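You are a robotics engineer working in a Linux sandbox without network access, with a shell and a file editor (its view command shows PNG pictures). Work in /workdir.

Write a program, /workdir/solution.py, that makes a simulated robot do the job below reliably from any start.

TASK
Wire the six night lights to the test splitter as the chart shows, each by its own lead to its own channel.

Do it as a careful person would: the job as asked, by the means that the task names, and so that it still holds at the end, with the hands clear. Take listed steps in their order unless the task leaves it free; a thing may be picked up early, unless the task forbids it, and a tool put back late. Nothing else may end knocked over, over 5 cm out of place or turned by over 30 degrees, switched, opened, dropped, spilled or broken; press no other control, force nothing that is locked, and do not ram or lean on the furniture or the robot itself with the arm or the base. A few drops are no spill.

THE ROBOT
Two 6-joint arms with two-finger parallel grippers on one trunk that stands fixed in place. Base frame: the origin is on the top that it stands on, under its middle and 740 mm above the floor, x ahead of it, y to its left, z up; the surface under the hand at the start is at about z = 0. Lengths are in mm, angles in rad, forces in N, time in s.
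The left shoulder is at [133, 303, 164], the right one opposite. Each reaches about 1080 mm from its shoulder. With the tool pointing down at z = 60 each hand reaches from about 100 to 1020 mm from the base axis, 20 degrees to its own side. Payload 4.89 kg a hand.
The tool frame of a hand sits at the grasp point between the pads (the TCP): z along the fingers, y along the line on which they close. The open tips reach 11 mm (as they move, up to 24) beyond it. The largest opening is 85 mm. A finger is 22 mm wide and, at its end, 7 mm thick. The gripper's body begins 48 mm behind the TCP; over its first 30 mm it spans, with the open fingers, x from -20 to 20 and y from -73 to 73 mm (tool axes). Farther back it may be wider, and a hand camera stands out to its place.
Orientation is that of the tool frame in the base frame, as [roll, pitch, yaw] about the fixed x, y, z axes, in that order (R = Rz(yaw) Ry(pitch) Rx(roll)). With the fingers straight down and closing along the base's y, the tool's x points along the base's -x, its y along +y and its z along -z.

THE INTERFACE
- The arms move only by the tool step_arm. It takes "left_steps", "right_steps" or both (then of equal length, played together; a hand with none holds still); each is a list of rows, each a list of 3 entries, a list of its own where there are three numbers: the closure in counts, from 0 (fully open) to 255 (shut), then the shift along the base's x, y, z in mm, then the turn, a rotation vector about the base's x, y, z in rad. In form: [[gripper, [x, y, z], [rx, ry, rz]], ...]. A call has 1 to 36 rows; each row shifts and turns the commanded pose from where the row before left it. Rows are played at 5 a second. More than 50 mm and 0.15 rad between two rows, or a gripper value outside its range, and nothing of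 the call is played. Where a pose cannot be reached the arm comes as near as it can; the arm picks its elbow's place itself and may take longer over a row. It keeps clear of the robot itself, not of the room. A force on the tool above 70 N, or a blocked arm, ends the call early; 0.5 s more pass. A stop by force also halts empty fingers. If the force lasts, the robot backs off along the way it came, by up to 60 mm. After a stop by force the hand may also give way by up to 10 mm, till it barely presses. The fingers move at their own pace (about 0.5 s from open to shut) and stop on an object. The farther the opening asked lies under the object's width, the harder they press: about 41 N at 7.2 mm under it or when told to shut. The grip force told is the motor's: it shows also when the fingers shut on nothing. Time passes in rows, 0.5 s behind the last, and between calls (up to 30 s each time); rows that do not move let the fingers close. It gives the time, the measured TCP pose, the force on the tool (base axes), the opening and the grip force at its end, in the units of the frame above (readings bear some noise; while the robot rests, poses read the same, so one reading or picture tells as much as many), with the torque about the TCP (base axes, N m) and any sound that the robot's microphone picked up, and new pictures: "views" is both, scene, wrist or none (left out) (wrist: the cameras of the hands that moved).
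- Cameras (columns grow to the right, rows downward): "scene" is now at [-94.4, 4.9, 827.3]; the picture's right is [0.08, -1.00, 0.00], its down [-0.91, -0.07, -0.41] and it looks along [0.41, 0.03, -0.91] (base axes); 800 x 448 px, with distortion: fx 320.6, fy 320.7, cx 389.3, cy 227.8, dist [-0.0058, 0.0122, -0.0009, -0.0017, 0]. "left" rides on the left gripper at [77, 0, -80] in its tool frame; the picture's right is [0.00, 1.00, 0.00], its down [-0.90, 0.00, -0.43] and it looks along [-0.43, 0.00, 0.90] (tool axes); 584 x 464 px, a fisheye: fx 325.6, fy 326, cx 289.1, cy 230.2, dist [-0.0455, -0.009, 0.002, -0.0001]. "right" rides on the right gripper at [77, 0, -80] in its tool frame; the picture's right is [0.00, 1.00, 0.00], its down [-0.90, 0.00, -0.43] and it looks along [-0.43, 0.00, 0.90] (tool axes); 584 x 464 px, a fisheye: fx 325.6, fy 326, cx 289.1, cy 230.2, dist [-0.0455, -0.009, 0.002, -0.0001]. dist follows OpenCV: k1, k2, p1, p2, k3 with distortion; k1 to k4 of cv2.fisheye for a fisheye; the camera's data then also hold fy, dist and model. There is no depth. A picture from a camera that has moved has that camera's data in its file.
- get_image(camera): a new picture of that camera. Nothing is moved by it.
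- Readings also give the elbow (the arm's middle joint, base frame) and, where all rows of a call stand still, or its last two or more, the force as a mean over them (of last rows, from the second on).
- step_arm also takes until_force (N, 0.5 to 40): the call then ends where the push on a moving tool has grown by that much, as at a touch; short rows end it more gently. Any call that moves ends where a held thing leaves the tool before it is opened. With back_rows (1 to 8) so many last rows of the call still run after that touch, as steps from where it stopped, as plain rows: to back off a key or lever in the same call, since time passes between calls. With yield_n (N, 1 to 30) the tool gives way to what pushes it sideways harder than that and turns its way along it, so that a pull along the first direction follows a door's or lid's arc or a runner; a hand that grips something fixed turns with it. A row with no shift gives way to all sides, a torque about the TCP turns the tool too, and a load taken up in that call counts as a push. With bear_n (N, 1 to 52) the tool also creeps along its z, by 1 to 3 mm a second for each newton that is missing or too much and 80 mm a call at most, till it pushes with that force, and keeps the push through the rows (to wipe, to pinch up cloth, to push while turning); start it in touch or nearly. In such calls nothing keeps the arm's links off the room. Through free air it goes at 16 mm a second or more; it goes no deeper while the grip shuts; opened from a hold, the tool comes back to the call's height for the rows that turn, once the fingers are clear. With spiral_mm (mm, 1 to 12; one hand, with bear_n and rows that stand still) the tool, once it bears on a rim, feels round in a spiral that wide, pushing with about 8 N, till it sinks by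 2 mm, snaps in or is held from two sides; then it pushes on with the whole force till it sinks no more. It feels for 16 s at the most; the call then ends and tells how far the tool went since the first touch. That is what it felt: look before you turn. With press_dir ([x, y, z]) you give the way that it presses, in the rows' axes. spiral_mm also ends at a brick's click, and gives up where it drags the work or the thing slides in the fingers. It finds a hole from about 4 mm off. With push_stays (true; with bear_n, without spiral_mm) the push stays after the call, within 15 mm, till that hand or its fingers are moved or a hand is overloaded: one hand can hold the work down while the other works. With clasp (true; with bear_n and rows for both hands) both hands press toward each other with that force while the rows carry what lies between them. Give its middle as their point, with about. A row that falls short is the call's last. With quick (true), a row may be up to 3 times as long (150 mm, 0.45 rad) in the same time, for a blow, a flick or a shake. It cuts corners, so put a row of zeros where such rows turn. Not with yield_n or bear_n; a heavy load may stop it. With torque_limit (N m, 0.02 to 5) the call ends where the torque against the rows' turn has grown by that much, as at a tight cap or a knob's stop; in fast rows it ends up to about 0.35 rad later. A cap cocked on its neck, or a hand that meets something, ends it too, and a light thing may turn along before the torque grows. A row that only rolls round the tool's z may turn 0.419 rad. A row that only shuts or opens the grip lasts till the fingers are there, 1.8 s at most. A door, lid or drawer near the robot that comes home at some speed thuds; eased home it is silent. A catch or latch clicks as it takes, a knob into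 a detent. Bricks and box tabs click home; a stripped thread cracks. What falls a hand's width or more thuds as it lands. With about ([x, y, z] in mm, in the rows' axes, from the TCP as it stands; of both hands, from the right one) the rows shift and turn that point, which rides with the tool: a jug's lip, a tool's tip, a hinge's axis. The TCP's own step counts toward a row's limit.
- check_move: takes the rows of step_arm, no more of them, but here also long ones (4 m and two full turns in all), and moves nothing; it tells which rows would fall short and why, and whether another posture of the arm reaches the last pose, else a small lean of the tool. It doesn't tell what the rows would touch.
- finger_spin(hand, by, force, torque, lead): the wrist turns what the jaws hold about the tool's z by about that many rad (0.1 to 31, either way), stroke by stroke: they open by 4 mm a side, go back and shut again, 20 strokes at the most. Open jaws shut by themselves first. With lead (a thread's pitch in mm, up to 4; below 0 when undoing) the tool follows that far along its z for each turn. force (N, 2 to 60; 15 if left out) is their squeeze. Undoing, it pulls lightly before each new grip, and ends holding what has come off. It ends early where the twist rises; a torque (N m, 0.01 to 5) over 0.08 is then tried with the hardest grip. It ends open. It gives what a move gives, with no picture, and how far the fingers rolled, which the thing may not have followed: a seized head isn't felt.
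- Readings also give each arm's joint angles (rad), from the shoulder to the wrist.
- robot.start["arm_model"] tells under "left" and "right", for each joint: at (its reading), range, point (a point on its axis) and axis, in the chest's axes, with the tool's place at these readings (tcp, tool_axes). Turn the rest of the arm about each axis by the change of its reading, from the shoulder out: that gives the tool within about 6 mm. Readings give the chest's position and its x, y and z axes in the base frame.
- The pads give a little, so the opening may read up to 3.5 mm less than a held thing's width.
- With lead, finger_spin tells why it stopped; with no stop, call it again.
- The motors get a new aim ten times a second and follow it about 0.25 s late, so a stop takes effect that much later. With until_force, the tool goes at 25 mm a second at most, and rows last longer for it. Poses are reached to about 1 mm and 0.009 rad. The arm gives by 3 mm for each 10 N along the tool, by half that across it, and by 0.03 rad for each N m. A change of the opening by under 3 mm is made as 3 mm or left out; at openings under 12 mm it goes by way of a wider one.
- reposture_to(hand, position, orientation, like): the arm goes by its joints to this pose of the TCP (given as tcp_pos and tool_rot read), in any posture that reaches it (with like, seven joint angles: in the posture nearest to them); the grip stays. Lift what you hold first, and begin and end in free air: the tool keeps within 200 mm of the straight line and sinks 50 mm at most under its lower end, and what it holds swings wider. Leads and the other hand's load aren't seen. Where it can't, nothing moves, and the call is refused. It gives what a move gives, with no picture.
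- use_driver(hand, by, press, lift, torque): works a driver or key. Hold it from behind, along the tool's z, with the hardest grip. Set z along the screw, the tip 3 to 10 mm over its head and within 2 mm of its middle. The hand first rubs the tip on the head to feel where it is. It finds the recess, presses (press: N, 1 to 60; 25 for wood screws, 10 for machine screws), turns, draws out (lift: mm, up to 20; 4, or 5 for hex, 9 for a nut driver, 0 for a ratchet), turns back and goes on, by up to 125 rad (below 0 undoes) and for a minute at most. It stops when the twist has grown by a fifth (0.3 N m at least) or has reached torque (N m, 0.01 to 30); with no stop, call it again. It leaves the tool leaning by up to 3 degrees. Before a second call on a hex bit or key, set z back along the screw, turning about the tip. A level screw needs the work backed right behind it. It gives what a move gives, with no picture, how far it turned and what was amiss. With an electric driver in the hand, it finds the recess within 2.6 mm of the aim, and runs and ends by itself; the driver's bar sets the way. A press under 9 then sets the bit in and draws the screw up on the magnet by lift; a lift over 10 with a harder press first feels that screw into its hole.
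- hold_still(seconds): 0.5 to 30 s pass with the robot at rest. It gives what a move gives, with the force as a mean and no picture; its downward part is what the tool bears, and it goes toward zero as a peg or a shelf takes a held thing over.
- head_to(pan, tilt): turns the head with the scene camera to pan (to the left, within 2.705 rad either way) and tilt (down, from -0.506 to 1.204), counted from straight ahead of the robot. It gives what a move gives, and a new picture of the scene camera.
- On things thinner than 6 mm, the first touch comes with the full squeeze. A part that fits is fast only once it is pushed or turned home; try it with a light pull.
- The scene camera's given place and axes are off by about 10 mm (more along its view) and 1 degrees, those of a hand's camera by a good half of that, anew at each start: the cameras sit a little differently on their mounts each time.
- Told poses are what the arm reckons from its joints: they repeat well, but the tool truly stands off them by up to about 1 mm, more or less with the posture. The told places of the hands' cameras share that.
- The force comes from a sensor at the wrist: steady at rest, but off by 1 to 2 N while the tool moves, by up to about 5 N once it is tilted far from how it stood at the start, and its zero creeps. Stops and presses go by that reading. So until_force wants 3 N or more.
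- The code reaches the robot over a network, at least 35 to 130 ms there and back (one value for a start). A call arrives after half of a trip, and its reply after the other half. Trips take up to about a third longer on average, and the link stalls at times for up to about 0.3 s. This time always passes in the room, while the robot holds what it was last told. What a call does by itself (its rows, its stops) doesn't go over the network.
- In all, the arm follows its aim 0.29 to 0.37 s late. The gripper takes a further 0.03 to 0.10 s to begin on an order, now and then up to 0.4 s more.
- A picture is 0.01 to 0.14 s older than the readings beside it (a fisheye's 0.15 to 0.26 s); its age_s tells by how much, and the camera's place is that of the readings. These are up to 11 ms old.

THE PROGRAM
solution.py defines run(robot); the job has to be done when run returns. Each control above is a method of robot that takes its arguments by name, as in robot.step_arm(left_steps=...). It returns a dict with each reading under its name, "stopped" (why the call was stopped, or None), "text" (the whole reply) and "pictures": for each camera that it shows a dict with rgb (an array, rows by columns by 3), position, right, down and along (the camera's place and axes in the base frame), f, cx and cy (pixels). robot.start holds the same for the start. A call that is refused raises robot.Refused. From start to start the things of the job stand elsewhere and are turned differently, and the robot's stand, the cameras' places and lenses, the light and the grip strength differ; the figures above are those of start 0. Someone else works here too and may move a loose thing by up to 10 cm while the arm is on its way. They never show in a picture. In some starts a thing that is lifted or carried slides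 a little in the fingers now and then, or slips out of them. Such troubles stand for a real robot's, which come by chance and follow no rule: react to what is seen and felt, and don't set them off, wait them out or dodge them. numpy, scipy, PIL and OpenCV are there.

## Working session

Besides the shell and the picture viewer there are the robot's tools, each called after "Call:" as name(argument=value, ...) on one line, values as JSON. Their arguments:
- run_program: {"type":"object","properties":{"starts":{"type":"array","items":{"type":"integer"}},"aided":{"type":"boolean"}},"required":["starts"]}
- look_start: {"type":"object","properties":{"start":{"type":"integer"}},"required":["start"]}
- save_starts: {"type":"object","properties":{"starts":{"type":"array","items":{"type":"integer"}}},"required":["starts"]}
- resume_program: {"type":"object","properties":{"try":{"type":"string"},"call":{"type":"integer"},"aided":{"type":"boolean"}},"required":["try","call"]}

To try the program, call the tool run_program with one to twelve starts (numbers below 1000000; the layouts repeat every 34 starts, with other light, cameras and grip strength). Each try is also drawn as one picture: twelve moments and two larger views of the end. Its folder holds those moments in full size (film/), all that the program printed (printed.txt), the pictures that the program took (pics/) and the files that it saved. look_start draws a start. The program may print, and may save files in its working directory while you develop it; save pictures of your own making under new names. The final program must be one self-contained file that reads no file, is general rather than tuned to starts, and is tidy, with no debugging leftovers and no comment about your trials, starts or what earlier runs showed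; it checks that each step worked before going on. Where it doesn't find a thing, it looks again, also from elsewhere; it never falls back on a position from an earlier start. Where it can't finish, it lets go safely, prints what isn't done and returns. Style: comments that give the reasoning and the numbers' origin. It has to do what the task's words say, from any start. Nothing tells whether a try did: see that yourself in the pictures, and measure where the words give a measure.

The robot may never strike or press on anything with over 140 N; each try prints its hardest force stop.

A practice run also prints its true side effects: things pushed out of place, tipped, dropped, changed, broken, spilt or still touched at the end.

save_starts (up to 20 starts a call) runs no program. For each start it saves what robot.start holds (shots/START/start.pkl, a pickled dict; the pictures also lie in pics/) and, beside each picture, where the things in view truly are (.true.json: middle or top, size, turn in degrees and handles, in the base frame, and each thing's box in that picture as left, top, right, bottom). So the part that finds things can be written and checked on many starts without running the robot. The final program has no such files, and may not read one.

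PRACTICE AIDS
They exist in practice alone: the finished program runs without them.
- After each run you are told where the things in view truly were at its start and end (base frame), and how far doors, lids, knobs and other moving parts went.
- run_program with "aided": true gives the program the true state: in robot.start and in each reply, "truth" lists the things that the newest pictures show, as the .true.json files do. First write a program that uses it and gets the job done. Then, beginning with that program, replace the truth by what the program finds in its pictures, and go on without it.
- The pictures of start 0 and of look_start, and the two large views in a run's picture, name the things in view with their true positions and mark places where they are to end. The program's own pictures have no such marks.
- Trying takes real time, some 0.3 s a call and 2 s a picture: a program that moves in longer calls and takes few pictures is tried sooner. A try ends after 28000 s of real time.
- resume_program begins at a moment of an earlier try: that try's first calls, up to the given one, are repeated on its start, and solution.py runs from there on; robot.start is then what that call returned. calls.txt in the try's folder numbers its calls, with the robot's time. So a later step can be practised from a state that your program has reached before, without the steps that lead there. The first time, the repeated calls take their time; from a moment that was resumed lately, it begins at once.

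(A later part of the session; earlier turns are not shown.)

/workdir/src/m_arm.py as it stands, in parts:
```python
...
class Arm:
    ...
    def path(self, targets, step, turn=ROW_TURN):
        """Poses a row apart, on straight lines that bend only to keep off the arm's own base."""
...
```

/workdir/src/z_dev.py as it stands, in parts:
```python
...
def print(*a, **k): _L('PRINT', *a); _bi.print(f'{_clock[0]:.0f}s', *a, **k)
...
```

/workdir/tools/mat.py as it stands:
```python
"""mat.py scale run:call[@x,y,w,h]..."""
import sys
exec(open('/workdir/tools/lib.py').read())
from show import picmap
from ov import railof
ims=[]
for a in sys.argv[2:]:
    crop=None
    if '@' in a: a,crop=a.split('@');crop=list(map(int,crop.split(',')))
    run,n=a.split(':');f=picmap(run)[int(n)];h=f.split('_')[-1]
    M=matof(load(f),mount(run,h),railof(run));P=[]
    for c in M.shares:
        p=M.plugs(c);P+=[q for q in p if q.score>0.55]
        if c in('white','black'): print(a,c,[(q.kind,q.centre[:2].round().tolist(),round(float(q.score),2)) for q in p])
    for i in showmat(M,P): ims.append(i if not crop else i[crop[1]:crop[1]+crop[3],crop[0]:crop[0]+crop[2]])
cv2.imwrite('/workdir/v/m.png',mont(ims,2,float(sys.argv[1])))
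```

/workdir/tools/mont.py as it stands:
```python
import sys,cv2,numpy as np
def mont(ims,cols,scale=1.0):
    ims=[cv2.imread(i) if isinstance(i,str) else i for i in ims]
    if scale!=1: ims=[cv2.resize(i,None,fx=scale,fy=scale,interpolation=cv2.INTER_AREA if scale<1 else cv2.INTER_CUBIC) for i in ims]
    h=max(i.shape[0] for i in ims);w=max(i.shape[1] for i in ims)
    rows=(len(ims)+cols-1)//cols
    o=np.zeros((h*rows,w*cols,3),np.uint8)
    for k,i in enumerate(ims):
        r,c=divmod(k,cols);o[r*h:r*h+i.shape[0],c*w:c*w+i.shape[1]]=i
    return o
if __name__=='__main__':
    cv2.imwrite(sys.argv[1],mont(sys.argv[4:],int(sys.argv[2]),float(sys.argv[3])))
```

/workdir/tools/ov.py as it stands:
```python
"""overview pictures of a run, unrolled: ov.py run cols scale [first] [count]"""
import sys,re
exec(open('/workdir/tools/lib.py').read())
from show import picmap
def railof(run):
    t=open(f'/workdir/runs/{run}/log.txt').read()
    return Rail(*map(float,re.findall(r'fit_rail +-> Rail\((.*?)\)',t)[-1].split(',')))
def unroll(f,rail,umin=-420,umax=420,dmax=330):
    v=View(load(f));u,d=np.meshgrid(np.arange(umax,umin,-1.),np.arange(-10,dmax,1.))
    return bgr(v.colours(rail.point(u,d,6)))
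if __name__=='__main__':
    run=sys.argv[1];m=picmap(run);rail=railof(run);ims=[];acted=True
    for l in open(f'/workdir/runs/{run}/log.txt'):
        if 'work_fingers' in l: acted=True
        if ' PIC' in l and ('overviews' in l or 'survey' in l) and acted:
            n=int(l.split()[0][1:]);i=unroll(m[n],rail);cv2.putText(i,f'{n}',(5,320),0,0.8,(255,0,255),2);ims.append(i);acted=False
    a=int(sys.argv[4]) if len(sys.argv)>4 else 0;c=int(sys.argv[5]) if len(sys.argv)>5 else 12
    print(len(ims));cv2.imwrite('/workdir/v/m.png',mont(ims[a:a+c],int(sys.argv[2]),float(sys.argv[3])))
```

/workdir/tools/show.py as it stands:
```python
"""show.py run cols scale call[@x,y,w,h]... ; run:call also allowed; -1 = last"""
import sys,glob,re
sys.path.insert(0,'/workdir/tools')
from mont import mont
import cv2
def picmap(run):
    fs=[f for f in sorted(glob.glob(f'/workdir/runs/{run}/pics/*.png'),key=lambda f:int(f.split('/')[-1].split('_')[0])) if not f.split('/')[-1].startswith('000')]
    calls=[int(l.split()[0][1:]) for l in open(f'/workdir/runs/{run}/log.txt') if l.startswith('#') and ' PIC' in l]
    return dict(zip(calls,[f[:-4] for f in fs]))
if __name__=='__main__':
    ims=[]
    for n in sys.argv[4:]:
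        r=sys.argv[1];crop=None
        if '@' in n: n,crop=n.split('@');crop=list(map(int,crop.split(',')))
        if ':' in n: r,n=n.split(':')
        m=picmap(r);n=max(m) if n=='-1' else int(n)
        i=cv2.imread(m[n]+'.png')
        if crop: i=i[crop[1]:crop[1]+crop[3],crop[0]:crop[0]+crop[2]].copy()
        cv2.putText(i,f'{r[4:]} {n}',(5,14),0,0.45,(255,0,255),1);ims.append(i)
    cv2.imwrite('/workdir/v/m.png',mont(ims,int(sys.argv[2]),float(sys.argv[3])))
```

```bash
cd /workdir && mkdir -p old/v18 && cp src/* old/v18/ && cat tools/lib.py tools/t_reg.py tools/t_cmp.py; python tools/show.py 024_start134 3 1 93 114 118 148 198 220
```

```text
import glob,sys
sys.path.insert(0,'/workdir/tools')
exec(''.join(open(f).read() for f in sorted(glob.glob('/workdir/src/[a-y]_*.py'))))
from cam import load
from mont import mont
import pickle,json,time,re
np.set_printoptions(precision=2,suppress=True,linewidth=160)
def bgr(a): return np.clip(a,0,255).astype(np.uint8)[:,:,::-1].copy()
def truth(path):
    return {t['name']:t for t in json.load(open(path+'.true.json'))['things']}
def toolpose(p):
    """tool pose from a hand picture's told camera pose"""
    Rc=np.column_stack([p['right'],p['down'],p['along']]);a=np.arctan2(.4306,.9026)
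    C=np.array([[0,1,0],[-np.cos(a),0,-np.sin(a)],[-np.sin(a),0,np.cos(a)]]).T
    R=Rotation.from_matrix(Rc@C.T);return p['position']-R.apply([77,0,-80]),R
def pics(run,h): return [f[:-4] for f in sorted(glob.glob(f'/workdir/runs/{run}/pics/*_{h}.png'))]
_M={}
def mount(run,h):
    if (run,h) not in _M:
        P=[load(f) for f in pics(run,h)[:2]];_M[run,h]=find_mount(P,*toolpose(P[-1]))
    return _M[run,h][0]
COL=dict(red=(255,0,0),green=(0,200,0),blue=(0,80,255),yellow=(255,230,0),white=(255,255,255),black=(170,0,200))
def matof(p,m,rail):
    pt,ax=toolpose(p);return Mat(View(p,m),rail,pt+ax.apply([[11,43,11],[11,-43,11]]))
def showmat(M,plugs=()):
    a=M.view.colours(M.rail.point(MAT_U[None],MAT_D[:,None],6))*(0.35+0.65*M.seen[...,None])
    b=np.zeros_like(a)+50*M.seen[...,None]
    for c,s in M.shares.items(): b+=s[...,None]*np.array(COL[c])
    a,b=bgr(a),bgr(b)
    for p in plugs:
        for part in plug_parts(p.kind,p.centre,p.yaw)[:2]:
            cv2.polylines(a,[cv2.convexHull(np.round(M.outline(part)*16).astype(np.int32))],True,(255,0,255),1,cv2.LINE_AA,4)
    r,c=np.nonzero(M.seen);sl=np.s_[:r.max()+1,c.min():c.max()+1]
    return a[sl][:,::-1].copy(),b[sl][:,::-1].copy()
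"""t_reg.py out.pkl [srcdir]: plugs in stored pictures"""
import sys
src=sys.argv[2] if len(sys.argv)>2 else 'src'
exec(open('/workdir/tools/lib.py').read().replace('/workdir/src/',f'/workdir/{src}/'))
from show import picmap
from multiprocessing import Pool
def railof(run):
    t=open(f'/workdir/runs/{run}/log.txt').read()
    return Rail(*map(float,re.findall(r'fit_rail +-> Rail\((.*?)\)',t)[-1].split(',')))
def job(run):
    m=picmap(run);rail=railof(run);out={}
    calls=[int(l.split()[0][1:]) for l in open(f'/workdir/runs/{run}/log.txt') if l.startswith('#') and ' PIC' in l and 'scan<' in l and 'inspect' not in l]
    for n in calls[:12]:
        f=m[n];h=f.split('_')[-1];t=time.process_time()
        M=matof(load(f),mount(run,h),rail)
        out[run,n,'t']=time.process_time()-t
        for c in M.shares: out[run,n,c]=[(p.kind,p.centre,p.yaw,p.score,p.flatness) for p in M.plugs(c) if p.score>0.55]
    return out
if __name__=='__main__':
    runs=[r.split('/')[-1] for r in sorted(glob.glob('/workdir/runs/016_*'))]
    R={}
    for o in Pool(2).map(job,runs): R.update(o)
    pickle.dump(R,open(sys.argv[1],'wb'));print(len(R))
import pickle,numpy as np
A,B=(pickle.load(open(f'/workdir/v/{n}.pkl','rb')) for n in('old','new'))
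print('time',np.median([v for k,v in A.items() if k[2]=='t']),np.median([v for k,v in B.items() if k[2]=='t']))
D=[]
for k in A:
    if k[2]=='t': continue
    for X,Y,n in((A,B,'lost'),(B,A,'new')):
        for p in X[k]:
            q=min(Y[k],key=lambda q:np.linalg.norm(q[1]-p[1]),default=None)
            if q is None or np.linalg.norm(q[1]-p[1])>8: print(n,k,p[0],p[1][:2].round(),round(float(p[3]),2))
            elif n=='lost':
                D.append((np.linalg.norm(q[1]-p[1]),abs((q[2]-p[2]+np.pi)%(2*np.pi)-np.pi)*57.3,q[3]-p[3]))
                if p[0]!=q[0] or D[-1][0]>2 or D[-1][1]>5: print('chg',k,p[0],q[0],p[1][:2].round(),np.round(D[-1],2))
print(len(D),np.percentile(D,[1,50,99],axis=0).round(3))
```

View /workdir/v/m.png

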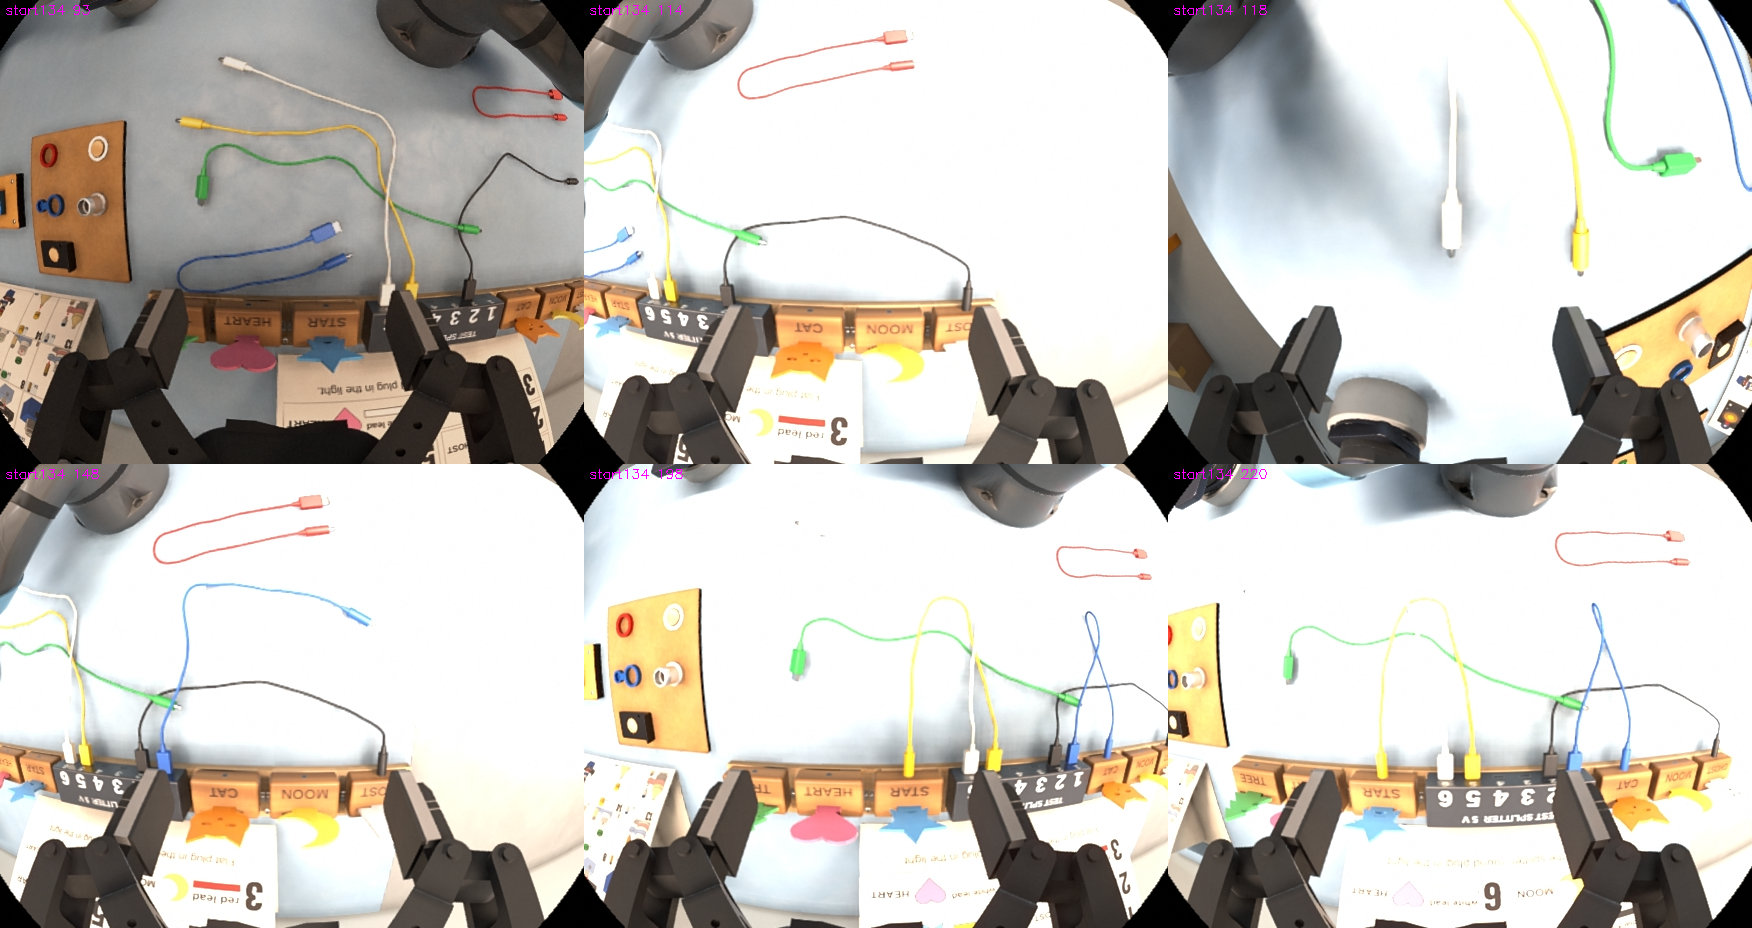

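```bash
cd /workdir && cat > tools/t_expo.py <<'EOF'
import sys,glob,cv2,numpy as np,json
for run in sorted(glob.glob('/workdir/runs/'+sys.argv[1])):
    out=run.split('/')[-1]
    for h in ('left','right'):
        fs=sorted(glob.glob(f'{run}/pics/*_{h}.png'),key=lambda f:int(f.split('/')[-1].split('_')[0]))
        if not fs: continue
        v=[]
        for f in fs:
            i=cv2.imread(f)[40:260,120:460]
            v.append((np.median(i[...,1]),np.mean(i.max(-1)>=253),np.mean(i.min(-1)>=250)))
        v=np.array(v)
        out+=f' | {h[0]} n{len(v)} med {np.percentile(v[:,0],[0,50,100]).round()} clip1 {np.percentile(v[:,1],[50,100]).round(2)} clipall {np.percentile(v[:,2],[50,100]).round(2)}'
        if len(sys.argv)>2: print(h,[(f.split('/')[-1].split('_')[0],int(a[0])) for f,a in zip(fs,v)])
    print(out)
EOF
python tools/t_expo.py '024_start134' v; python tools/t_expo.py '024_*'; python tools/t_expo.py '01[0-9]_*'; cat runs/024_start134/pics/000_left.json
```

```text
left [('000', 255), ('015', 255), ('022', 255), ('028', 255), ('036', 255), ('039', 255), ('044', 254), ('050', 212), ('060', 255), ('120', 255), ('125', 201), ('129', 255), ('137', 255), ('142', 254), ('146', 238), ('151', 255), ('156', 246), ('161', 236), ('166', 255), ('174', 255), ('177', 255), ('179', 255), ('181', 255), ('183', 255), ('185', 255), ('187', 255), ('191', 255), ('197', 254), ('200', 255), ('209', 255), ('213', 254), ('218', 222), ('222', 233), ('228', 255), ('232', 249), ('236', 227), ('242', 247), ('250', 255), ('252', 255), ('254', 255), ('258', 254), ('262', 231), ('268', 235), ('276', 255), ('278', 255), ('280', 255), ('282', 255), ('284', 255), ('287', 255), ('291', 248), ('294', 224), ('300', 232), ('308', 255), ('310', 255), ('314', 243), ('317', 242), ('323', 254),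 ('331', 255), ('333', 255), ('335', 255), ('339', 237), ('342', 226), ('348', 230), ('356', 255), ('358', 255), ('360', 255), ('362', 255), ('364', 255), ('366', 255), ('370', 253), ('373', 229), ('379', 236), ('387', 255), ('389', 255), ('391', 255), ('395', 254), ('398', 244), ('404', 237), ('412', 255), ('414', 255), ('416', 255), ('420', 254), ('423', 231), ('429', 228), ('437', 255), ('439', 255), ('443', 254), ('446', 247), ('452', 241), ('460', 255), ('462', 255), ('464', 255), ('468', 254), ('471', 226), ('477', 245), ('485', 255), ('487', 255), ('489', 255), ('493', 235), ('496', 222), ('502', 244), ('509', 255), ('511', 255), ('513', 255), ('517', 255), ('522', 150), ('527', 253), ('535', 255), ('537', 255), ('539', 255), ('541', 255), ('543', 255), ('545', 255), ('547', 255), ('551', 255), ('554', 254), ('560', 255), ('568', 255), ('570', 255), ('572', 255), ('574', 255), ('576', 255), ('578', 255), ('580', 255), ('584', 255), ('587', 255), ('593', 255), ('601', 255), ('605', 238), ('608', 218), ('613', 239), ('621', 255), ('623', 255), ('625', 255), ('627', 255), ('629', 255), ('631', 255), ('635', 250), ('638', 233), ('643', 243), ('652', 255), ('654', 255), ('656', 255), ('660', 254), ('663', 221), ('668', 229), ('676', 255), ('678', 255), ('682', 234), ('685', 241)]
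right [('000', 99), ('006', 122), ('009', 171), ('068', 112), ('074', 74), ('079', 129), ('088', 170), ('095', 121), ('100', 56), ('105', 123), ('114', 162)]
024_start134 | l n150 med [150. 255. 255.] clip1 [0.83 0.95] clipall [0.78 0.94] | r n11 med [ 56. 122. 171.] clip1 [0. 0.] clipall [0. 0.]
024_start102 | l n137 med [135. 173. 206.] clip1 [0.   0.08] clipall [0.   0.05] | r n8 med [ 93. 134. 168.] clip1 [0.   0.01] clipall [0. 0.]
024_start104 | l n60 med [105. 166. 212.] clip1 [0.   0.15] clipall [0.   0.01] | r n7 med [ 90. 132. 183.] clip1 [0.   0.02] clipall [0. 0.]
024_start105 | l n11 med [ 88. 177. 205.] clip1 [0.   0.05] clipall [0.   0.01] | r n55 med [ 84. 157. 211.] clip1 [0.   0.02] clipall [0. 0.]
024_start107 | l n71 med [ 94. 148. 188.] clip1 [0.   0.02] clipall [0. 0.] | r n28 med [ 51. 140. 184.] clip1 [0.   0.01] clipall [0. 0.]
024_start108 | l n22 med [ 98. 170. 219.] clip1 [0.01 0.2 ] clipall [0.   0.11] | r n35 med [ 65. 150. 218.] clip1 [0.   0.06] clipall [0. 0.]
024_start110 | l n10 med [ 94. 140. 173.] clip1 [0. 0.] clipall [0. 0.] | r n54 med [ 95. 162. 207.] clip1 [0.01 0.04] clipall [0.   0.02]
024_start112 | l n20 med [ 99. 181. 224.] clip1 [0.02 0.19] clipall [0.   0.11] | r n40 med [ 72. 145. 198.] clip1 [0.   0.01] clipall [0. 0.]
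024_start117 | l n48 med [ 98. 184. 226.] clip1 [0.02 0.18] clipall [0.   0.06] | r n15 med [ 61. 115. 146.] clip1 [0. 0.] clipall [0. 0.]
024_start118 | l n1 med [142. 142. 142.] clip1 [0. 0.] clipall [0. 0.] | r n63 med [ 79. 147. 199.] clip1 [0.   0.04] clipall [0.   0.01]
024_start120 | l n61 med [ 96. 164. 226.] clip1 [0.   0.03] clipall [0.   0.01] | r n19 med [ 80. 144. 189.] clip1 [0.   0.01] clipall [0. 0.]
024_start121 | l n50 med [ 82. 136. 181.] clip1 [0.   0.01] clipall [0. 0.] | r n16 med [ 95. 158. 197.] clip1 [0.01 0.02] clipall [0.   0.01]
024_start134 | l n150 med [150. 255. 255.] clip1 [0.83 0.95] clipall [0.78 0.94] | r n11 med [ 56. 122. 171.] clip1 [0. 0.] clipall [0. 0.]
010_start0 | l n1 med [158. 158. 158.] clip1 [0. 0.] clipall [0. 0.] | r n110 med [ 66. 147. 204.] clip1 [0.   0.04] clipall [0.   0.01]
010_start13 | l n15 med [119. 157. 190.] clip1 [0.   0.01] clipall [0. 0.] | r n17 med [119. 173. 212.] clip1 [0.01 0.15] clipall [0.   0.02]
010_start2 | l n152 med [ 66. 142. 164.] clip1 [0. 0.] clipall [0. 0.] | r n80 med [ 75. 162. 185.] clip1 [0.   0.01] clipall [0. 0.]
010_start26 | l n1 med [145. 145. 145.] clip1 [0. 0.] clipall [0. 0.] | r n87 med [ 56. 153. 192.] clip1 [0.   0.01] clipall [0.   0.01]
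010_start5 | l n132 med [ 98. 194. 224.] clip1 [0.   0.27] clipall [0.   0.03] | r n57 med [ 96. 182. 209.] clip1 [0.   0.02] clipall [0.   0.01]
010_start7 | l n156 med [107. 186. 247.] clip1 [0.   0.49] clipall [0.   0.35] | r n13 med [ 84. 141. 194.] clip1 [0.   0.01] clipall [0. 0.]
011_start0 | l n1 med [158. 158. 158.] clip1 [0. 0.] clipall [0. 0.] | r n28 med [ 77. 156. 187.] clip1 [0.   0.03] clipall [0.   0.01]
011_start13 | l n7 med [118. 163. 191.] clip1 [0.   0.03] clipall [0.   0.01] | r n8 med [115. 166. 213.] clip1 [0.01 0.17] clipall [0.   0.01]
011_start5 | l n8 med [117. 168. 224.] clip1 [0.01 0.07] clipall [0.   0.01] | r n4 med [126. 160. 194.] clip1 [0.   0.01] clipall [0.   0.01]
012_start13 | l n1 med [190. 190. 190.] clip1 [0. 0.] clipall [0. 0.] | r n1 med [143. 143. 143.] clip1 [0.01 0.01] clipall [0. 0.]
013_start0 | l n13 med [105. 156. 183.] clip1 [0. 0.] clipall [0. 0.] | r n45 med [ 74. 137. 200.] clip1 [0.   0.01] clipall [0. 0.]
013_start11 | l n35 med [103. 160. 234.] clip1 [0.   0.16] clipall [0.   0.01] | r n23 med [ 55. 138. 188.] clip1 [0. 0.] clipall [0. 0.]
013_start13 | l n40 med [ 84. 156. 204.] clip1 [0.   0.02] clipall [0.   0.01] | r n11 med [ 67. 190. 211.] clip1 [0.02 0.15] clipall [0.   0.02]
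013_start16 | l n1 med [187. 187. 187.] clip1 [0.12 0.12] clipall [0. 0.] | r n59 med [ 72. 126. 186.] clip1 [0.   0.01] clipall [0. 0.]
013_start2 | l n47 med [ 70. 114. 160.] clip1 [0. 0.] clipall [0. 0.] | r n19 med [ 82. 139. 178.] clip1 [0. 0.] clipall [0. 0.]
013_start25 | l n1 med [208. 208. 208.] clip1 [0. 0.] clipall [0. 0.] | r n1 med [129. 129. 129.] clip1 [0. 0.] clipall [0. 0.]
013_start26 | l n1 med [145. 145. 145.] clip1 [0. 0.] clipall [0. 0.] | r n67 med [ 69. 134. 194.] clip1 [0.   0.02] clipall [0.   0.01]
013_start30 | l n65 med [101. 163. 211.] clip1 [0.  0.1] clipall [0.   0.01] | r n3 med [134. 152. 202.] clip1 [0.   0.03] clipall [0.   0.02]
013_start5 | l n67 med [117. 172. 224.] clip1 [0.   0.04] clipall [0.   0.03] | r n3 med [127. 138. 193.] clip1 [0.   0.01] clipall [0.   0.01]
013_start7 | l n38 med [110. 178. 249.] clip1 [0.01 0.5 ] clipall [0.   0.38] | r n19 med [ 58. 142. 195.] clip1 [0.   0.01] clipall [0. 0.]
014_start1 | l n98 med [ 70. 151. 197.] clip1 [0.   0.02] clipall [0. 0.] | r n23 med [ 83. 150. 195.] clip1 [0. 0.] clipall [0. 0.]
014_start12 | l n25 med [118. 173. 217.] clip1 [0.   0.06] clipall [0.   0.01] | r n14 med [ 87. 146. 189.] clip1 [0.   0.01] clipall [0. 0.]
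014_start13 | l n56 med [ 92. 154. 205.] clip1 [0.   0.02] clipall [0. 0.] | r n43 med [ 68. 168. 222.] clip1 [0.   0.19] clipall [0.   0.02]
014_start14 | l n1 med [138. 138. 138.] clip1 [0. 0.] clipall [0. 0.] | r n84 med [ 46. 120. 181.] clip1 [0.   0.01] clipall [0. 0.]
014_start17 | l n90 med [ 85. 168. 213.] clip1 [0.   0.05] clipall [0.   0.01] | r n23 med [ 89. 149. 196.] clip1 [0.   0.01] clipall [0. 0.]
014_start23 | l n71 med [ 79. 149. 194.] clip1 [0. 0.] clipall [0. 0.] | r n17 med [ 95. 160. 195.] clip1 [0.   0.01] clipall [0. 0.]
014_start25 | l n96 med [ 90. 187. 224.] clip1 [0.  0.1] clipall [0.   0.02] | r n23 med [ 94. 150. 197.] clip1 [0.   0.01] clipall [0. 0.]
014_start3 | l n21 med [103. 158. 192.] clip1 [0.   0.01] clipall [0. 0.] | r n23 med [ 80. 125. 192.] clip1 [0.   0.03] clipall [0.   0.01]
014_start30 | l n80 med [ 88. 168. 210.] clip1 [0.   0.08] clipall [0.   0.02] | r n30 med [ 90. 156. 207.] clip1 [0.   0.04] clipall [0.   0.02]
014_start32 | l n52 med [ 99. 174. 231.] clip1 [0.   0.19] clipall [0.   0.13] | r n19 med [ 57. 153. 198.] clip1 [0. 0.] clipall [0. 0.]
014_start4 | l n75 med [ 75. 172. 209.] clip1 [0.   0.03] clipall [0.   0.01] | r n34 med [ 59. 154. 195.] clip1 [0.   0.03] clipall [0.   0.01]
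014_start9 | l n140 med [120. 182. 236.] clip1 [0.   0.21] clipall [0.   0.09] | r n3 med [129. 139. 192.] clip1 [0.01 0.02] clipall [0.   0.01]
015_start4 | l n14 med [ 89. 108. 212.] clip1 [0.   0.04] clipall [0.   0.01]
016_start14 | l n1 med [138. 138. 138.] clip1 [0. 0.] clipall [0. 0.] | r n119 med [ 50. 117. 182.] clip1 [0.   0.01] clipall [0. 0.]
016_start3 | l n9 med [112. 163. 190.] clip1 [0.   0.02] clipall [0. 0.] | r n96 med [ 79. 153. 207.] clip1 [0.   0.02] clipall [0.   0.01]
016_start35 | l n42 med [ 96. 168. 213.] clip1 [0.   0.02] clipall [0.   0.01] | r n23 med [ 99. 160. 209.] clip1 [0.   0.01] clipall [0.   0.01]
016_start38 | l n42 med [ 98. 182. 228.] clip1 [0.   0.24] clipall [0.   0.04] | r n74 med [ 59. 145. 207.] clip1 [0.   0.02] clipall [0. 0.]
016_start41 | l n49 med [103. 163. 220.] clip1 [0.  0.3] clipall [0.   0.01] | r n15 med [ 81. 156. 193.] clip1 [0.   0.03] clipall [0. 0.]
016_start43 | l n88 med [118. 174. 213.] clip1 [0.   0.04] clipall [0.   0.01] | r n15 med [114. 148. 195.] clip1 [0.   0.01] clipall [0. 0.]
016_start47 | l n50 med [120. 181. 229.] clip1 [0.   0.07] clipall [0. 0.] | r n27 med [ 90. 157. 189.] clip1 [0.   0.02] clipall [0. 0.]
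016_start51 | l n41 med [ 82. 158. 206.] clip1 [0.   0.02] clipall [0. 0.] | r n20 med [ 76. 162. 210.] clip1 [0.   0.03] clipall [0.   0.02]
016_start57 | l n40 med [115. 161. 212.] clip1 [0.   0.04] clipall [0.   0.01] | r n24 med [ 93. 160. 197.] clip1 [0.   0.02] clipall [0. 0.]
016_start59 | l n47 med [118. 173. 224.] clip1 [0.   0.03] clipall [0. 0.] | r n22 med [ 88. 165. 211.] clip1 [0.   0.03] clipall [0. 0.]
016_start64 | l n72 med [ 73. 138. 193.] clip1 [0. 0.] clipall [0. 0.] | r n24 med [ 91. 150. 203.] clip1 [0.   0.07] clipall [0.   0.01]
016_start66 | l n56 med [100. 182. 220.] clip1 [0.   0.04] clipall [0.   0.01] | r n20 med [ 66. 142. 194.] clip1 [0.   0.01] clipall [0. 0.]
017_start14 | r n11 med [ 97. 108. 121.] clip1 [0. 0.] clipall [0. 0.]
018_start38 | l n25 med [148. 191. 225.] clip1 [0.01 0.24] clipall [0.   0.05] | r n12 med [128. 150. 193.] clip1 [0.   0.01] clipall [0. 0.]
019_start11 | l n50 med [107. 162. 223.] clip1 [0.   0.06] clipall [0.   0.02] | r n22 med [ 61. 128. 177.] clip1 [0. 0.] clipall [0. 0.]
019_start12 | l n47 med [121. 171. 222.] clip1 [0.   0.15] clipall [0.   0.02] | r n11 med [ 89. 147. 186.] clip1 [0.   0.01] clipall [0. 0.]
019_start13 | l n63 med [101. 162. 206.] clip1 [0.   0.05] clipall [0.   0.01] | r n15 med [107. 154. 221.] clip1 [0.01 0.2 ] clipall [0.   0.02]
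019_start14 | l n5 med [ 96. 136. 150.] clip1 [0. 0.] clipall [0. 0.] | r n56 med [ 71. 126. 177.] clip1 [0.   0.01] clipall [0. 0.]
019_start35 | l n40 med [ 94. 169. 214.] clip1 [0.  0.2] clipall [0.   0.02] | r n22 med [ 98. 168. 208.] clip1 [0.   0.02] clipall [0. 0.]
019_start38 | l n51 med [ 91. 186. 234.] clip1 [0.   0.33] clipall [0.   0.04] | r n27 med [ 54. 154. 197.] clip1 [0.   0.02] clipall [0. 0.]
019_start43 | l n47 med [112. 165. 211.] clip1 [0.   0.04] clipall [0.   0.01] | r n18 med [ 74. 146. 185.] clip1 [0.   0.02] clipall [0. 0.]
019_start51 | l n38 med [ 88. 159. 206.] clip1 [0.   0.01] clipall [0. 0.] | r n22 med [104. 174. 213.] clip1 [0.01 0.15] clipall [0. 0.]
019_start57 | l n70 med [100. 169. 212.] clip1 [0.   0.03] clipall [0. 0.] | r n19 med [ 89. 148. 198.] clip1 [0.   0.01] clipall [0. 0.]
019_start59 | l n56 med [117. 173. 232.] clip1 [0.   0.29] clipall [0.   0.02] | r n14 med [ 78. 158. 193.] clip1 [0.01 0.02] clipall [0. 0.]
019_start64 | l n72 med [ 84. 143. 191.] clip1 [0.   0.01] clipall [0. 0.] | r n18 med [ 89. 162. 200.] clip1 [0.   0.03] clipall [0.   0.01]
019_start7 | l n45 med [110. 178. 240.] clip1 [0.01 0.44] clipall [0.   0.28] | r n16 med [ 65. 147. 188.] clip1 [0.   0.01] clipall [0. 0.]
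{"position": [131.4, 914.5, 375.8], "right": [0.0006, 1.0, 0.0002], "down": [0.9027, -0.0007, 0.4302], "along": [0.4302, -0.0001, -0.9027], "f": 325.6, "cx": 289.1, "cy": 230.2, "fy": 326.0, "dist": [-0.0455, -0.009, 0.002, -0.0001], "model": "fisheye", "age_s": 0.222}
```

```bash
cd /workdir && python - <<'EOF'
import sys,cv2,glob
sys.path.insert(0,'tools')
from mont import mont
ims=[]
for r in ('024_start134','019_start7','019_start38','016_start66'):
    for c in ('left','right'):
        i=cv2.imread(f'runs/{r}/pics/000_{c}.png');cv2.putText(i,r+c,(5,14),0,0.5,(255,0,255),1);ims.append(i)
cv2.imwrite('v/m.png',mont(ims,4,0.8))
EOF
ls shots/0 shots/0/pics; head -c 600 runs/024_start134/printed.txt; ls runs/024_start134
```

```text
shots/0:
pics
start.pkl

shots/0/pics:
000_left.json
000_left.png
000_left.true.json
000_right.json
000_right.png
000_right.true.json
000_scene.json
000_scene.png
000_scene.true.json
337s Trying again: a finger came down on something.
1712s CAP
calls.txt
film
film.png
log.txt
pics
printed.txt
solution.py
```

View /workdir/v/m.png

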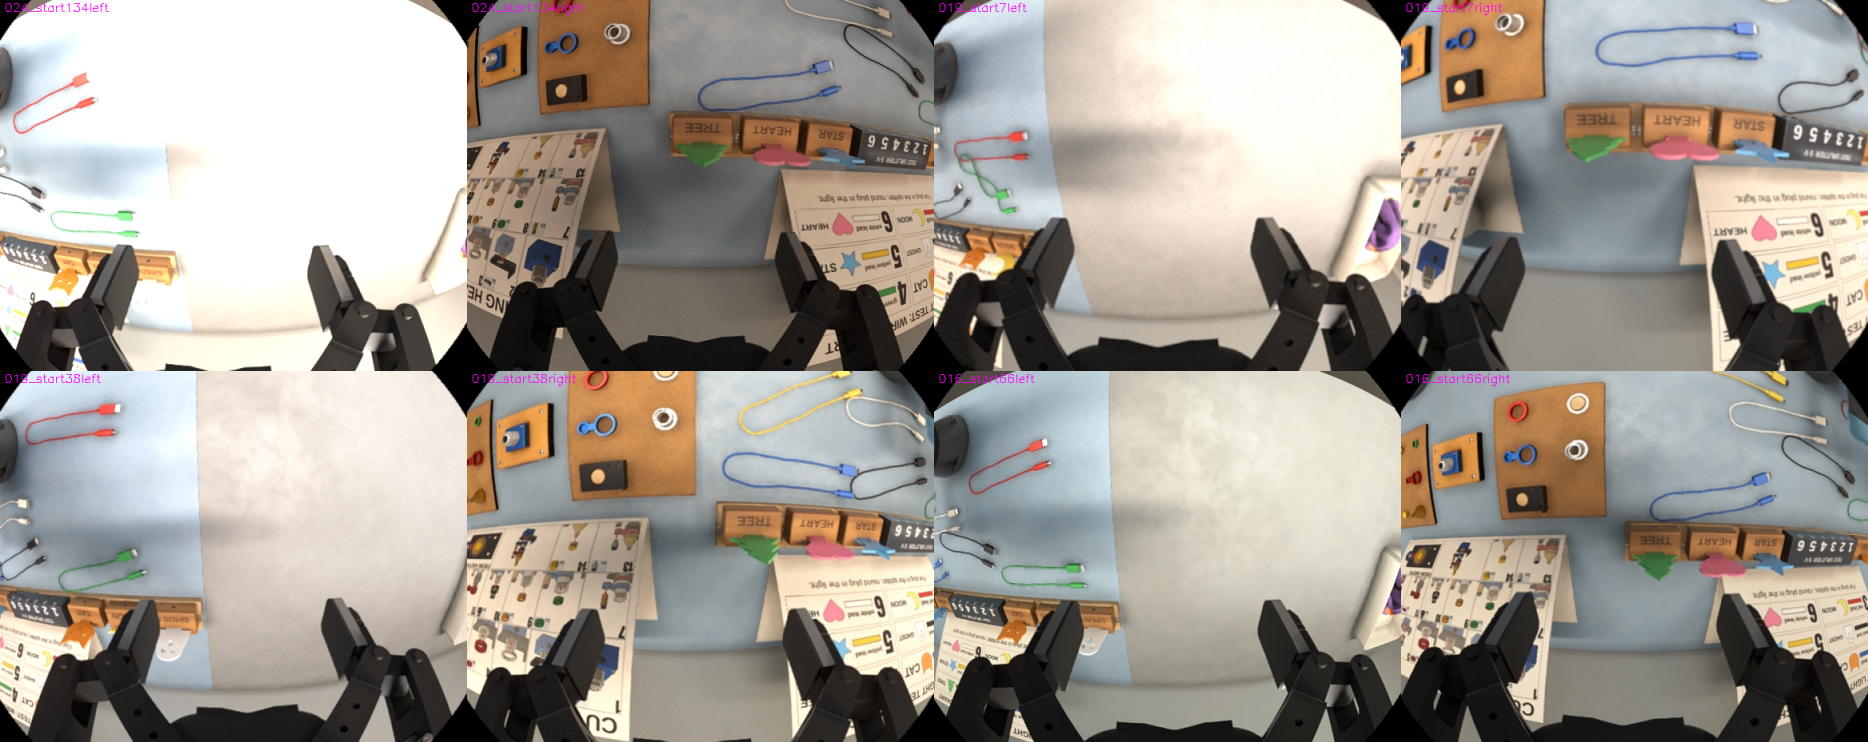

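Call:
save_starts(starts=[200,201,202,203,204,205,206,207,208,209,210,211,212,213,214,215,216,217,218,219])

```text
shots/200: start.pkl, pics/000_scene.true.json, pics/000_right.true.json, pics/000_left.true.json
shots/201: start.pkl, pics/000_scene.true.json, pics/000_right.true.json, pics/000_left.true.json
shots/202: start.pkl, pics/000_scene.true.json, pics/000_right.true.json, pics/000_left.true.json
shots/203: start.pkl, pics/000_scene.true.json, pics/000_right.true.json, pics/000_left.true.json
shots/204: start.pkl, pics/000_scene.true.json, pics/000_right.true.json, pics/000_left.true.json
shots/205: start.pkl, pics/000_scene.true.json, pics/000_right.true.json, pics/000_left.true.json
shots/206: start.pkl, pics/000_scene.true.json, pics/000_right.true.json, pics/000_left.true.json
shots/207: start.pkl, pics/000_scene.true.json, pics/000_right.true.json, pics/000_left.true.json
shots/208: start.pkl, pics/000_scene.true.json, pics/000_right.true.json, pics/000_left.true.json
shots/209: start.pkl, pics/000_scene.true.json, pics/000_right.true.json, pics/000_left.true.json
shots/210: start.pkl, pics/000_scene.true.json, pics/000_right.true.json, pics/000_left.true.json
shots/211: start.pkl, pics/000_scene.true.json, pics/000_right.true.json, pics/000_left.true.json
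shots/212: start.pkl, pics/000_scene.true.json, pics/000_right.true.json, pics/000_left.true.json
shots/213: start.pkl, pics/000_scene.true.json, pics/000_right.true.json, pics/000_left.true.json
shots/214: start.pkl, pics/000_scene.true.json, pics/000_right.true.json, pics/000_left.true.json
shots/215: start.pkl, pics/000_scene.true.json, pics/000_right.true.json, pics/000_left.true.json
shots/216: start.pkl, pics/000_scene.true.json, pics/000_right.true.json, pics/000_left.true.json
shots/217: start.pkl, pics/000_scene.true.json, pics/000_right.true.json, pics/000_left.true.json
shots/218: start.pkl, pics/000_scene.true.json, pics/000_right.true.json, pics/000_left.true.json
shots/219: start.pkl, pics/000_scene.true.json, pics/000_right.true.json, pics/000_left.true.json
```

```bash
cd /workdir && python tools/mat.py 0.8 024_start134:114 024_start134:118 024_start134:148 024_start134:198
```

```text
024_start134:114 black [('flat', [425.0, 464.0], 0.28), ('round', [423.0, 775.0], 0.28)]
024_start134:114 white [('round', [65.0, 311.0], -0.04)]
024_start134:118 black [('round', [91.0, 354.0], 0.32), ('round', [28.0, 49.0], -0.07)]
024_start134:118 white [('round', [364.0, 4.0], 0.68), ('round', [153.0, 165.0], 0.57), ('round', [135.0, 318.0], 0.31), ('round', [135.0, 318.0], 0.31)]
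024_start134:148 black [('flat', [425.0, 465.0], 0.3), ('round', [422.0, 775.0], 0.29)]
024_start134:148 white [('round', [64.0, 312.0], -0.04)]
024_start134:198 black [('round', [426.0, 489.0], 0.26)]
024_start134:198 white [('round', [423.0, 360.0], 0.37), ('round', [93.0, 375.0], 0.31)]
```

View /workdir/v/m.png

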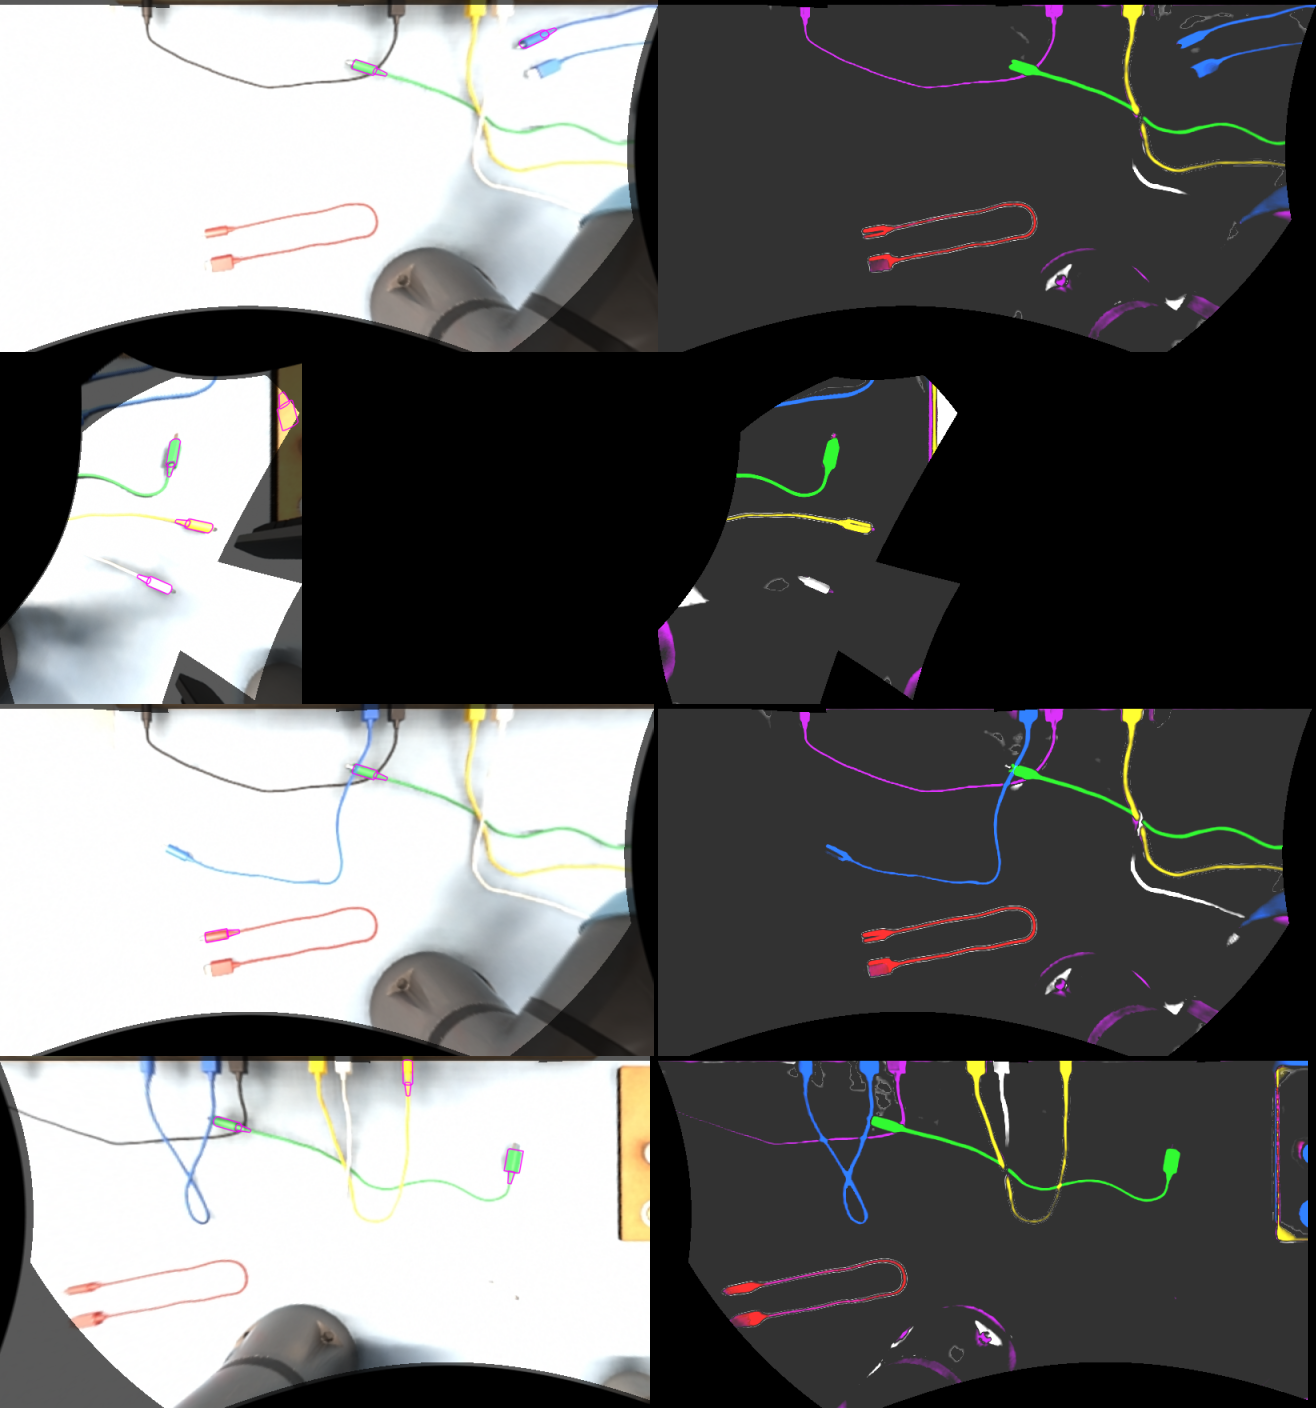

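Call:
save_starts(starts=[220,221,222,223,224,225,226,227,228,229,230,231,232,233,234,235,236,237,238,239])

```text
shots/220: start.pkl, pics/000_scene.true.json, pics/000_right.true.json, pics/000_left.true.json
shots/221: start.pkl, pics/000_scene.true.json, pics/000_right.true.json, pics/000_left.true.json
shots/222: start.pkl, pics/000_scene.true.json, pics/000_right.true.json, pics/000_left.true.json
shots/223: start.pkl, pics/000_scene.true.json, pics/000_right.true.json, pics/000_left.true.json
shots/224: start.pkl, pics/000_scene.true.json, pics/000_right.true.json, pics/000_left.true.json
shots/225: start.pkl, pics/000_scene.true.json, pics/000_right.true.json, pics/000_left.true.json
shots/226: start.pkl, pics/000_scene.true.json, pics/000_right.true.json, pics/000_left.true.json
shots/227: start.pkl, pics/000_scene.true.json, pics/000_right.true.json, pics/000_left.true.json
shots/228: start.pkl, pics/000_scene.true.json, pics/000_right.true.json, pics/000_left.true.json
shots/229: start.pkl, pics/000_scene.true.json, pics/000_right.true.json, pics/000_left.true.json
shots/230: start.pkl, pics/000_scene.true.json, pics/000_right.true.json, pics/000_left.true.json
shots/231: start.pkl, pics/000_scene.true.json, pics/000_right.true.json, pics/000_left.true.json
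shots/232: start.pkl, pics/000_scene.true.json, pics/000_right.true.json, pics/000_left.true.json
shots/233: start.pkl, pics/000_scene.true.json, pics/000_right.true.json, pics/000_left.true.json
shots/234: start.pkl, pics/000_scene.true.json, pics/000_right.true.json, pics/000_left.true.json
shots/235: start.pkl, pics/000_scene.true.json, pics/000_right.true.json, pics/000_left.true.json
shots/236: start.pkl, pics/000_scene.true.json, pics/000_right.true.json, pics/000_left.true.json
shots/237: start.pkl, pics/000_scene.true.json, pics/000_right.true.json, pics/000_left.true.json
shots/238: start.pkl, pics/000_scene.true.json, pics/000_right.true.json, pics/000_left.true.json
shots/239: start.pkl, pics/000_scene.true.json, pics/000_right.true.json, pics/000_left.true.json
```

Call:
save_starts(starts=[240,241,242,243,244,245,246,247,248,249,250,251,252,253,254,255,256,257,258,259])

```text
shots/240: start.pkl, pics/000_scene.true.json, pics/000_right.true.json, pics/000_left.true.json
shots/241: start.pkl, pics/000_scene.true.json, pics/000_right.true.json, pics/000_left.true.json
shots/242: start.pkl, pics/000_scene.true.json, pics/000_right.true.json, pics/000_left.true.json
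shots/243: start.pkl, pics/000_scene.true.json, pics/000_right.true.json, pics/000_left.true.json
shots/244: start.pkl, pics/000_scene.true.json, pics/000_right.true.json, pics/000_left.true.json
shots/245: start.pkl, pics/000_scene.true.json, pics/000_right.true.json, pics/000_left.true.json
shots/246: start.pkl, pics/000_scene.true.json, pics/000_right.true.json, pics/000_left.true.json
shots/247: start.pkl, pics/000_scene.true.json, pics/000_right.true.json, pics/000_left.true.json
shots/248: start.pkl, pics/000_scene.true.json, pics/000_right.true.json, pics/000_left.true.json
shots/249: start.pkl, pics/000_scene.true.json, pics/000_right.true.json, pics/000_left.true.json
shots/250: start.pkl, pics/000_scene.true.json, pics/000_right.true.json, pics/000_left.true.json
shots/251: start.pkl, pics/000_scene.true.json, pics/000_right.true.json, pics/000_left.true.json
shots/252: start.pkl, pics/000_scene.true.json, pics/000_right.true.json, pics/000_left.true.json
shots/253: start.pkl, pics/000_scene.true.json, pics/000_right.true.json, pics/000_left.true.json
shots/254: start.pkl, pics/000_scene.true.json, pics/000_right.true.json, pics/000_left.true.json
shots/255: start.pkl, pics/000_scene.true.json, pics/000_right.true.json, pics/000_left.true.json
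shots/256: start.pkl, pics/000_scene.true.json, pics/000_right.true.json, pics/000_left.true.json
shots/257: start.pkl, pics/000_scene.true.json, pics/000_right.true.json, pics/000_left.true.json
shots/258: start.pkl, pics/000_scene.true.json, pics/000_right.true.json, pics/000_left.true.json
shots/259: start.pkl, pics/000_scene.true.json, pics/000_right.true.json, pics/000_left.true.json
```

Call:
save_starts(starts=[260,261,262,263,264,265,266,267,268,269,270,271,272,273,274,275,276,277,278,279])

```text
shots/260: start.pkl, pics/000_scene.true.json, pics/000_right.true.json, pics/000_left.true.json
shots/261: start.pkl, pics/000_scene.true.json, pics/000_right.true.json, pics/000_left.true.json
shots/262: start.pkl, pics/000_scene.true.json, pics/000_right.true.json, pics/000_left.true.json
shots/263: start.pkl, pics/000_scene.true.json, pics/000_right.true.json, pics/000_left.true.json
shots/264: start.pkl, pics/000_scene.true.json, pics/000_right.true.json, pics/000_left.true.json
shots/265: start.pkl, pics/000_scene.true.json, pics/000_right.true.json, pics/000_left.true.json
shots/266: start.pkl, pics/000_scene.true.json, pics/000_right.true.json, pics/000_left.true.json
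shots/267: start.pkl, pics/000_scene.true.json, pics/000_right.true.json, pics/000_left.true.json
shots/268: start.pkl, pics/000_scene.true.json, pics/000_right.true.json, pics/000_left.true.json
shots/269: start.pkl, pics/000_scene.true.json, pics/000_right.true.json, pics/000_left.true.json
shots/270: start.pkl, pics/000_scene.true.json, pics/000_right.true.json, pics/000_left.true.json
shots/271: start.pkl, pics/000_scene.true.json, pics/000_right.true.json, pics/000_left.true.json
shots/272: start.pkl, pics/000_scene.true.json, pics/000_right.true.json, pics/000_left.true.json
shots/273: start.pkl, pics/000_scene.true.json, pics/000_right.true.json, pics/000_left.true.json
shots/274: start.pkl, pics/000_scene.true.json, pics/000_right.true.json, pics/000_left.true.json
shots/275: start.pkl, pics/000_scene.true.json, pics/000_right.true.json, pics/000_left.true.json
shots/276: start.pkl, pics/000_scene.true.json, pics/000_right.true.json, pics/000_left.true.json
shots/277: start.pkl, pics/000_scene.true.json, pics/000_right.true.json, pics/000_left.true.json
shots/278: start.pkl, pics/000_scene.true.json, pics/000_right.true.json, pics/000_left.true.json
shots/279: start.pkl, pics/000_scene.true.json, pics/000_right.true.json, pics/000_left.true.json
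```

Call:
save_starts(starts=[280,281,282,283,284,285,286,287,288,289,290,291,292,293,294,295,296,297,298,299])

```text
shots/280: start.pkl, pics/000_scene.true.json, pics/000_right.true.json, pics/000_left.true.json
shots/281: start.pkl, pics/000_scene.true.json, pics/000_right.true.json, pics/000_left.true.json
shots/282: start.pkl, pics/000_scene.true.json, pics/000_right.true.json, pics/000_left.true.json
shots/283: start.pkl, pics/000_scene.true.json, pics/000_right.true.json, pics/000_left.true.json
shots/284: start.pkl, pics/000_scene.true.json, pics/000_right.true.json, pics/000_left.true.json
shots/285: start.pkl, pics/000_scene.true.json, pics/000_right.true.json, pics/000_left.true.json
shots/286: start.pkl, pics/000_scene.true.json, pics/000_right.true.json, pics/000_left.true.json
shots/287: start.pkl, pics/000_scene.true.json, pics/000_right.true.json, pics/000_left.true.json
shots/288: start.pkl, pics/000_scene.true.json, pics/000_right.true.json, pics/000_left.true.json
shots/289: start.pkl, pics/000_scene.true.json, pics/000_right.true.json, pics/000_left.true.json
shots/290: start.pkl, pics/000_scene.true.json, pics/000_right.true.json, pics/000_left.true.json
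shots/291: start.pkl, pics/000_scene.true.json, pics/000_right.true.json, pics/000_left.true.json
shots/292: start.pkl, pics/000_scene.true.json, pics/000_right.true.json, pics/000_left.true.json
shots/293: start.pkl, pics/000_scene.true.json, pics/000_right.true.json, pics/000_left.true.json
shots/294: start.pkl, pics/000_scene.true.json, pics/000_right.true.json, pics/000_left.true.json
shots/295: start.pkl, pics/000_scene.true.json, pics/000_right.true.json, pics/000_left.true.json
shots/296: start.pkl, pics/000_scene.true.json, pics/000_right.true.json, pics/000_left.true.json
shots/297: start.pkl, pics/000_scene.true.json, pics/000_right.true.json, pics/000_left.true.json
shots/298: start.pkl, pics/000_scene.true.json, pics/000_right.true.json, pics/000_left.true.json
shots/299: start.pkl, pics/000_scene.true.json, pics/000_right.true.json, pics/000_left.true.json
```

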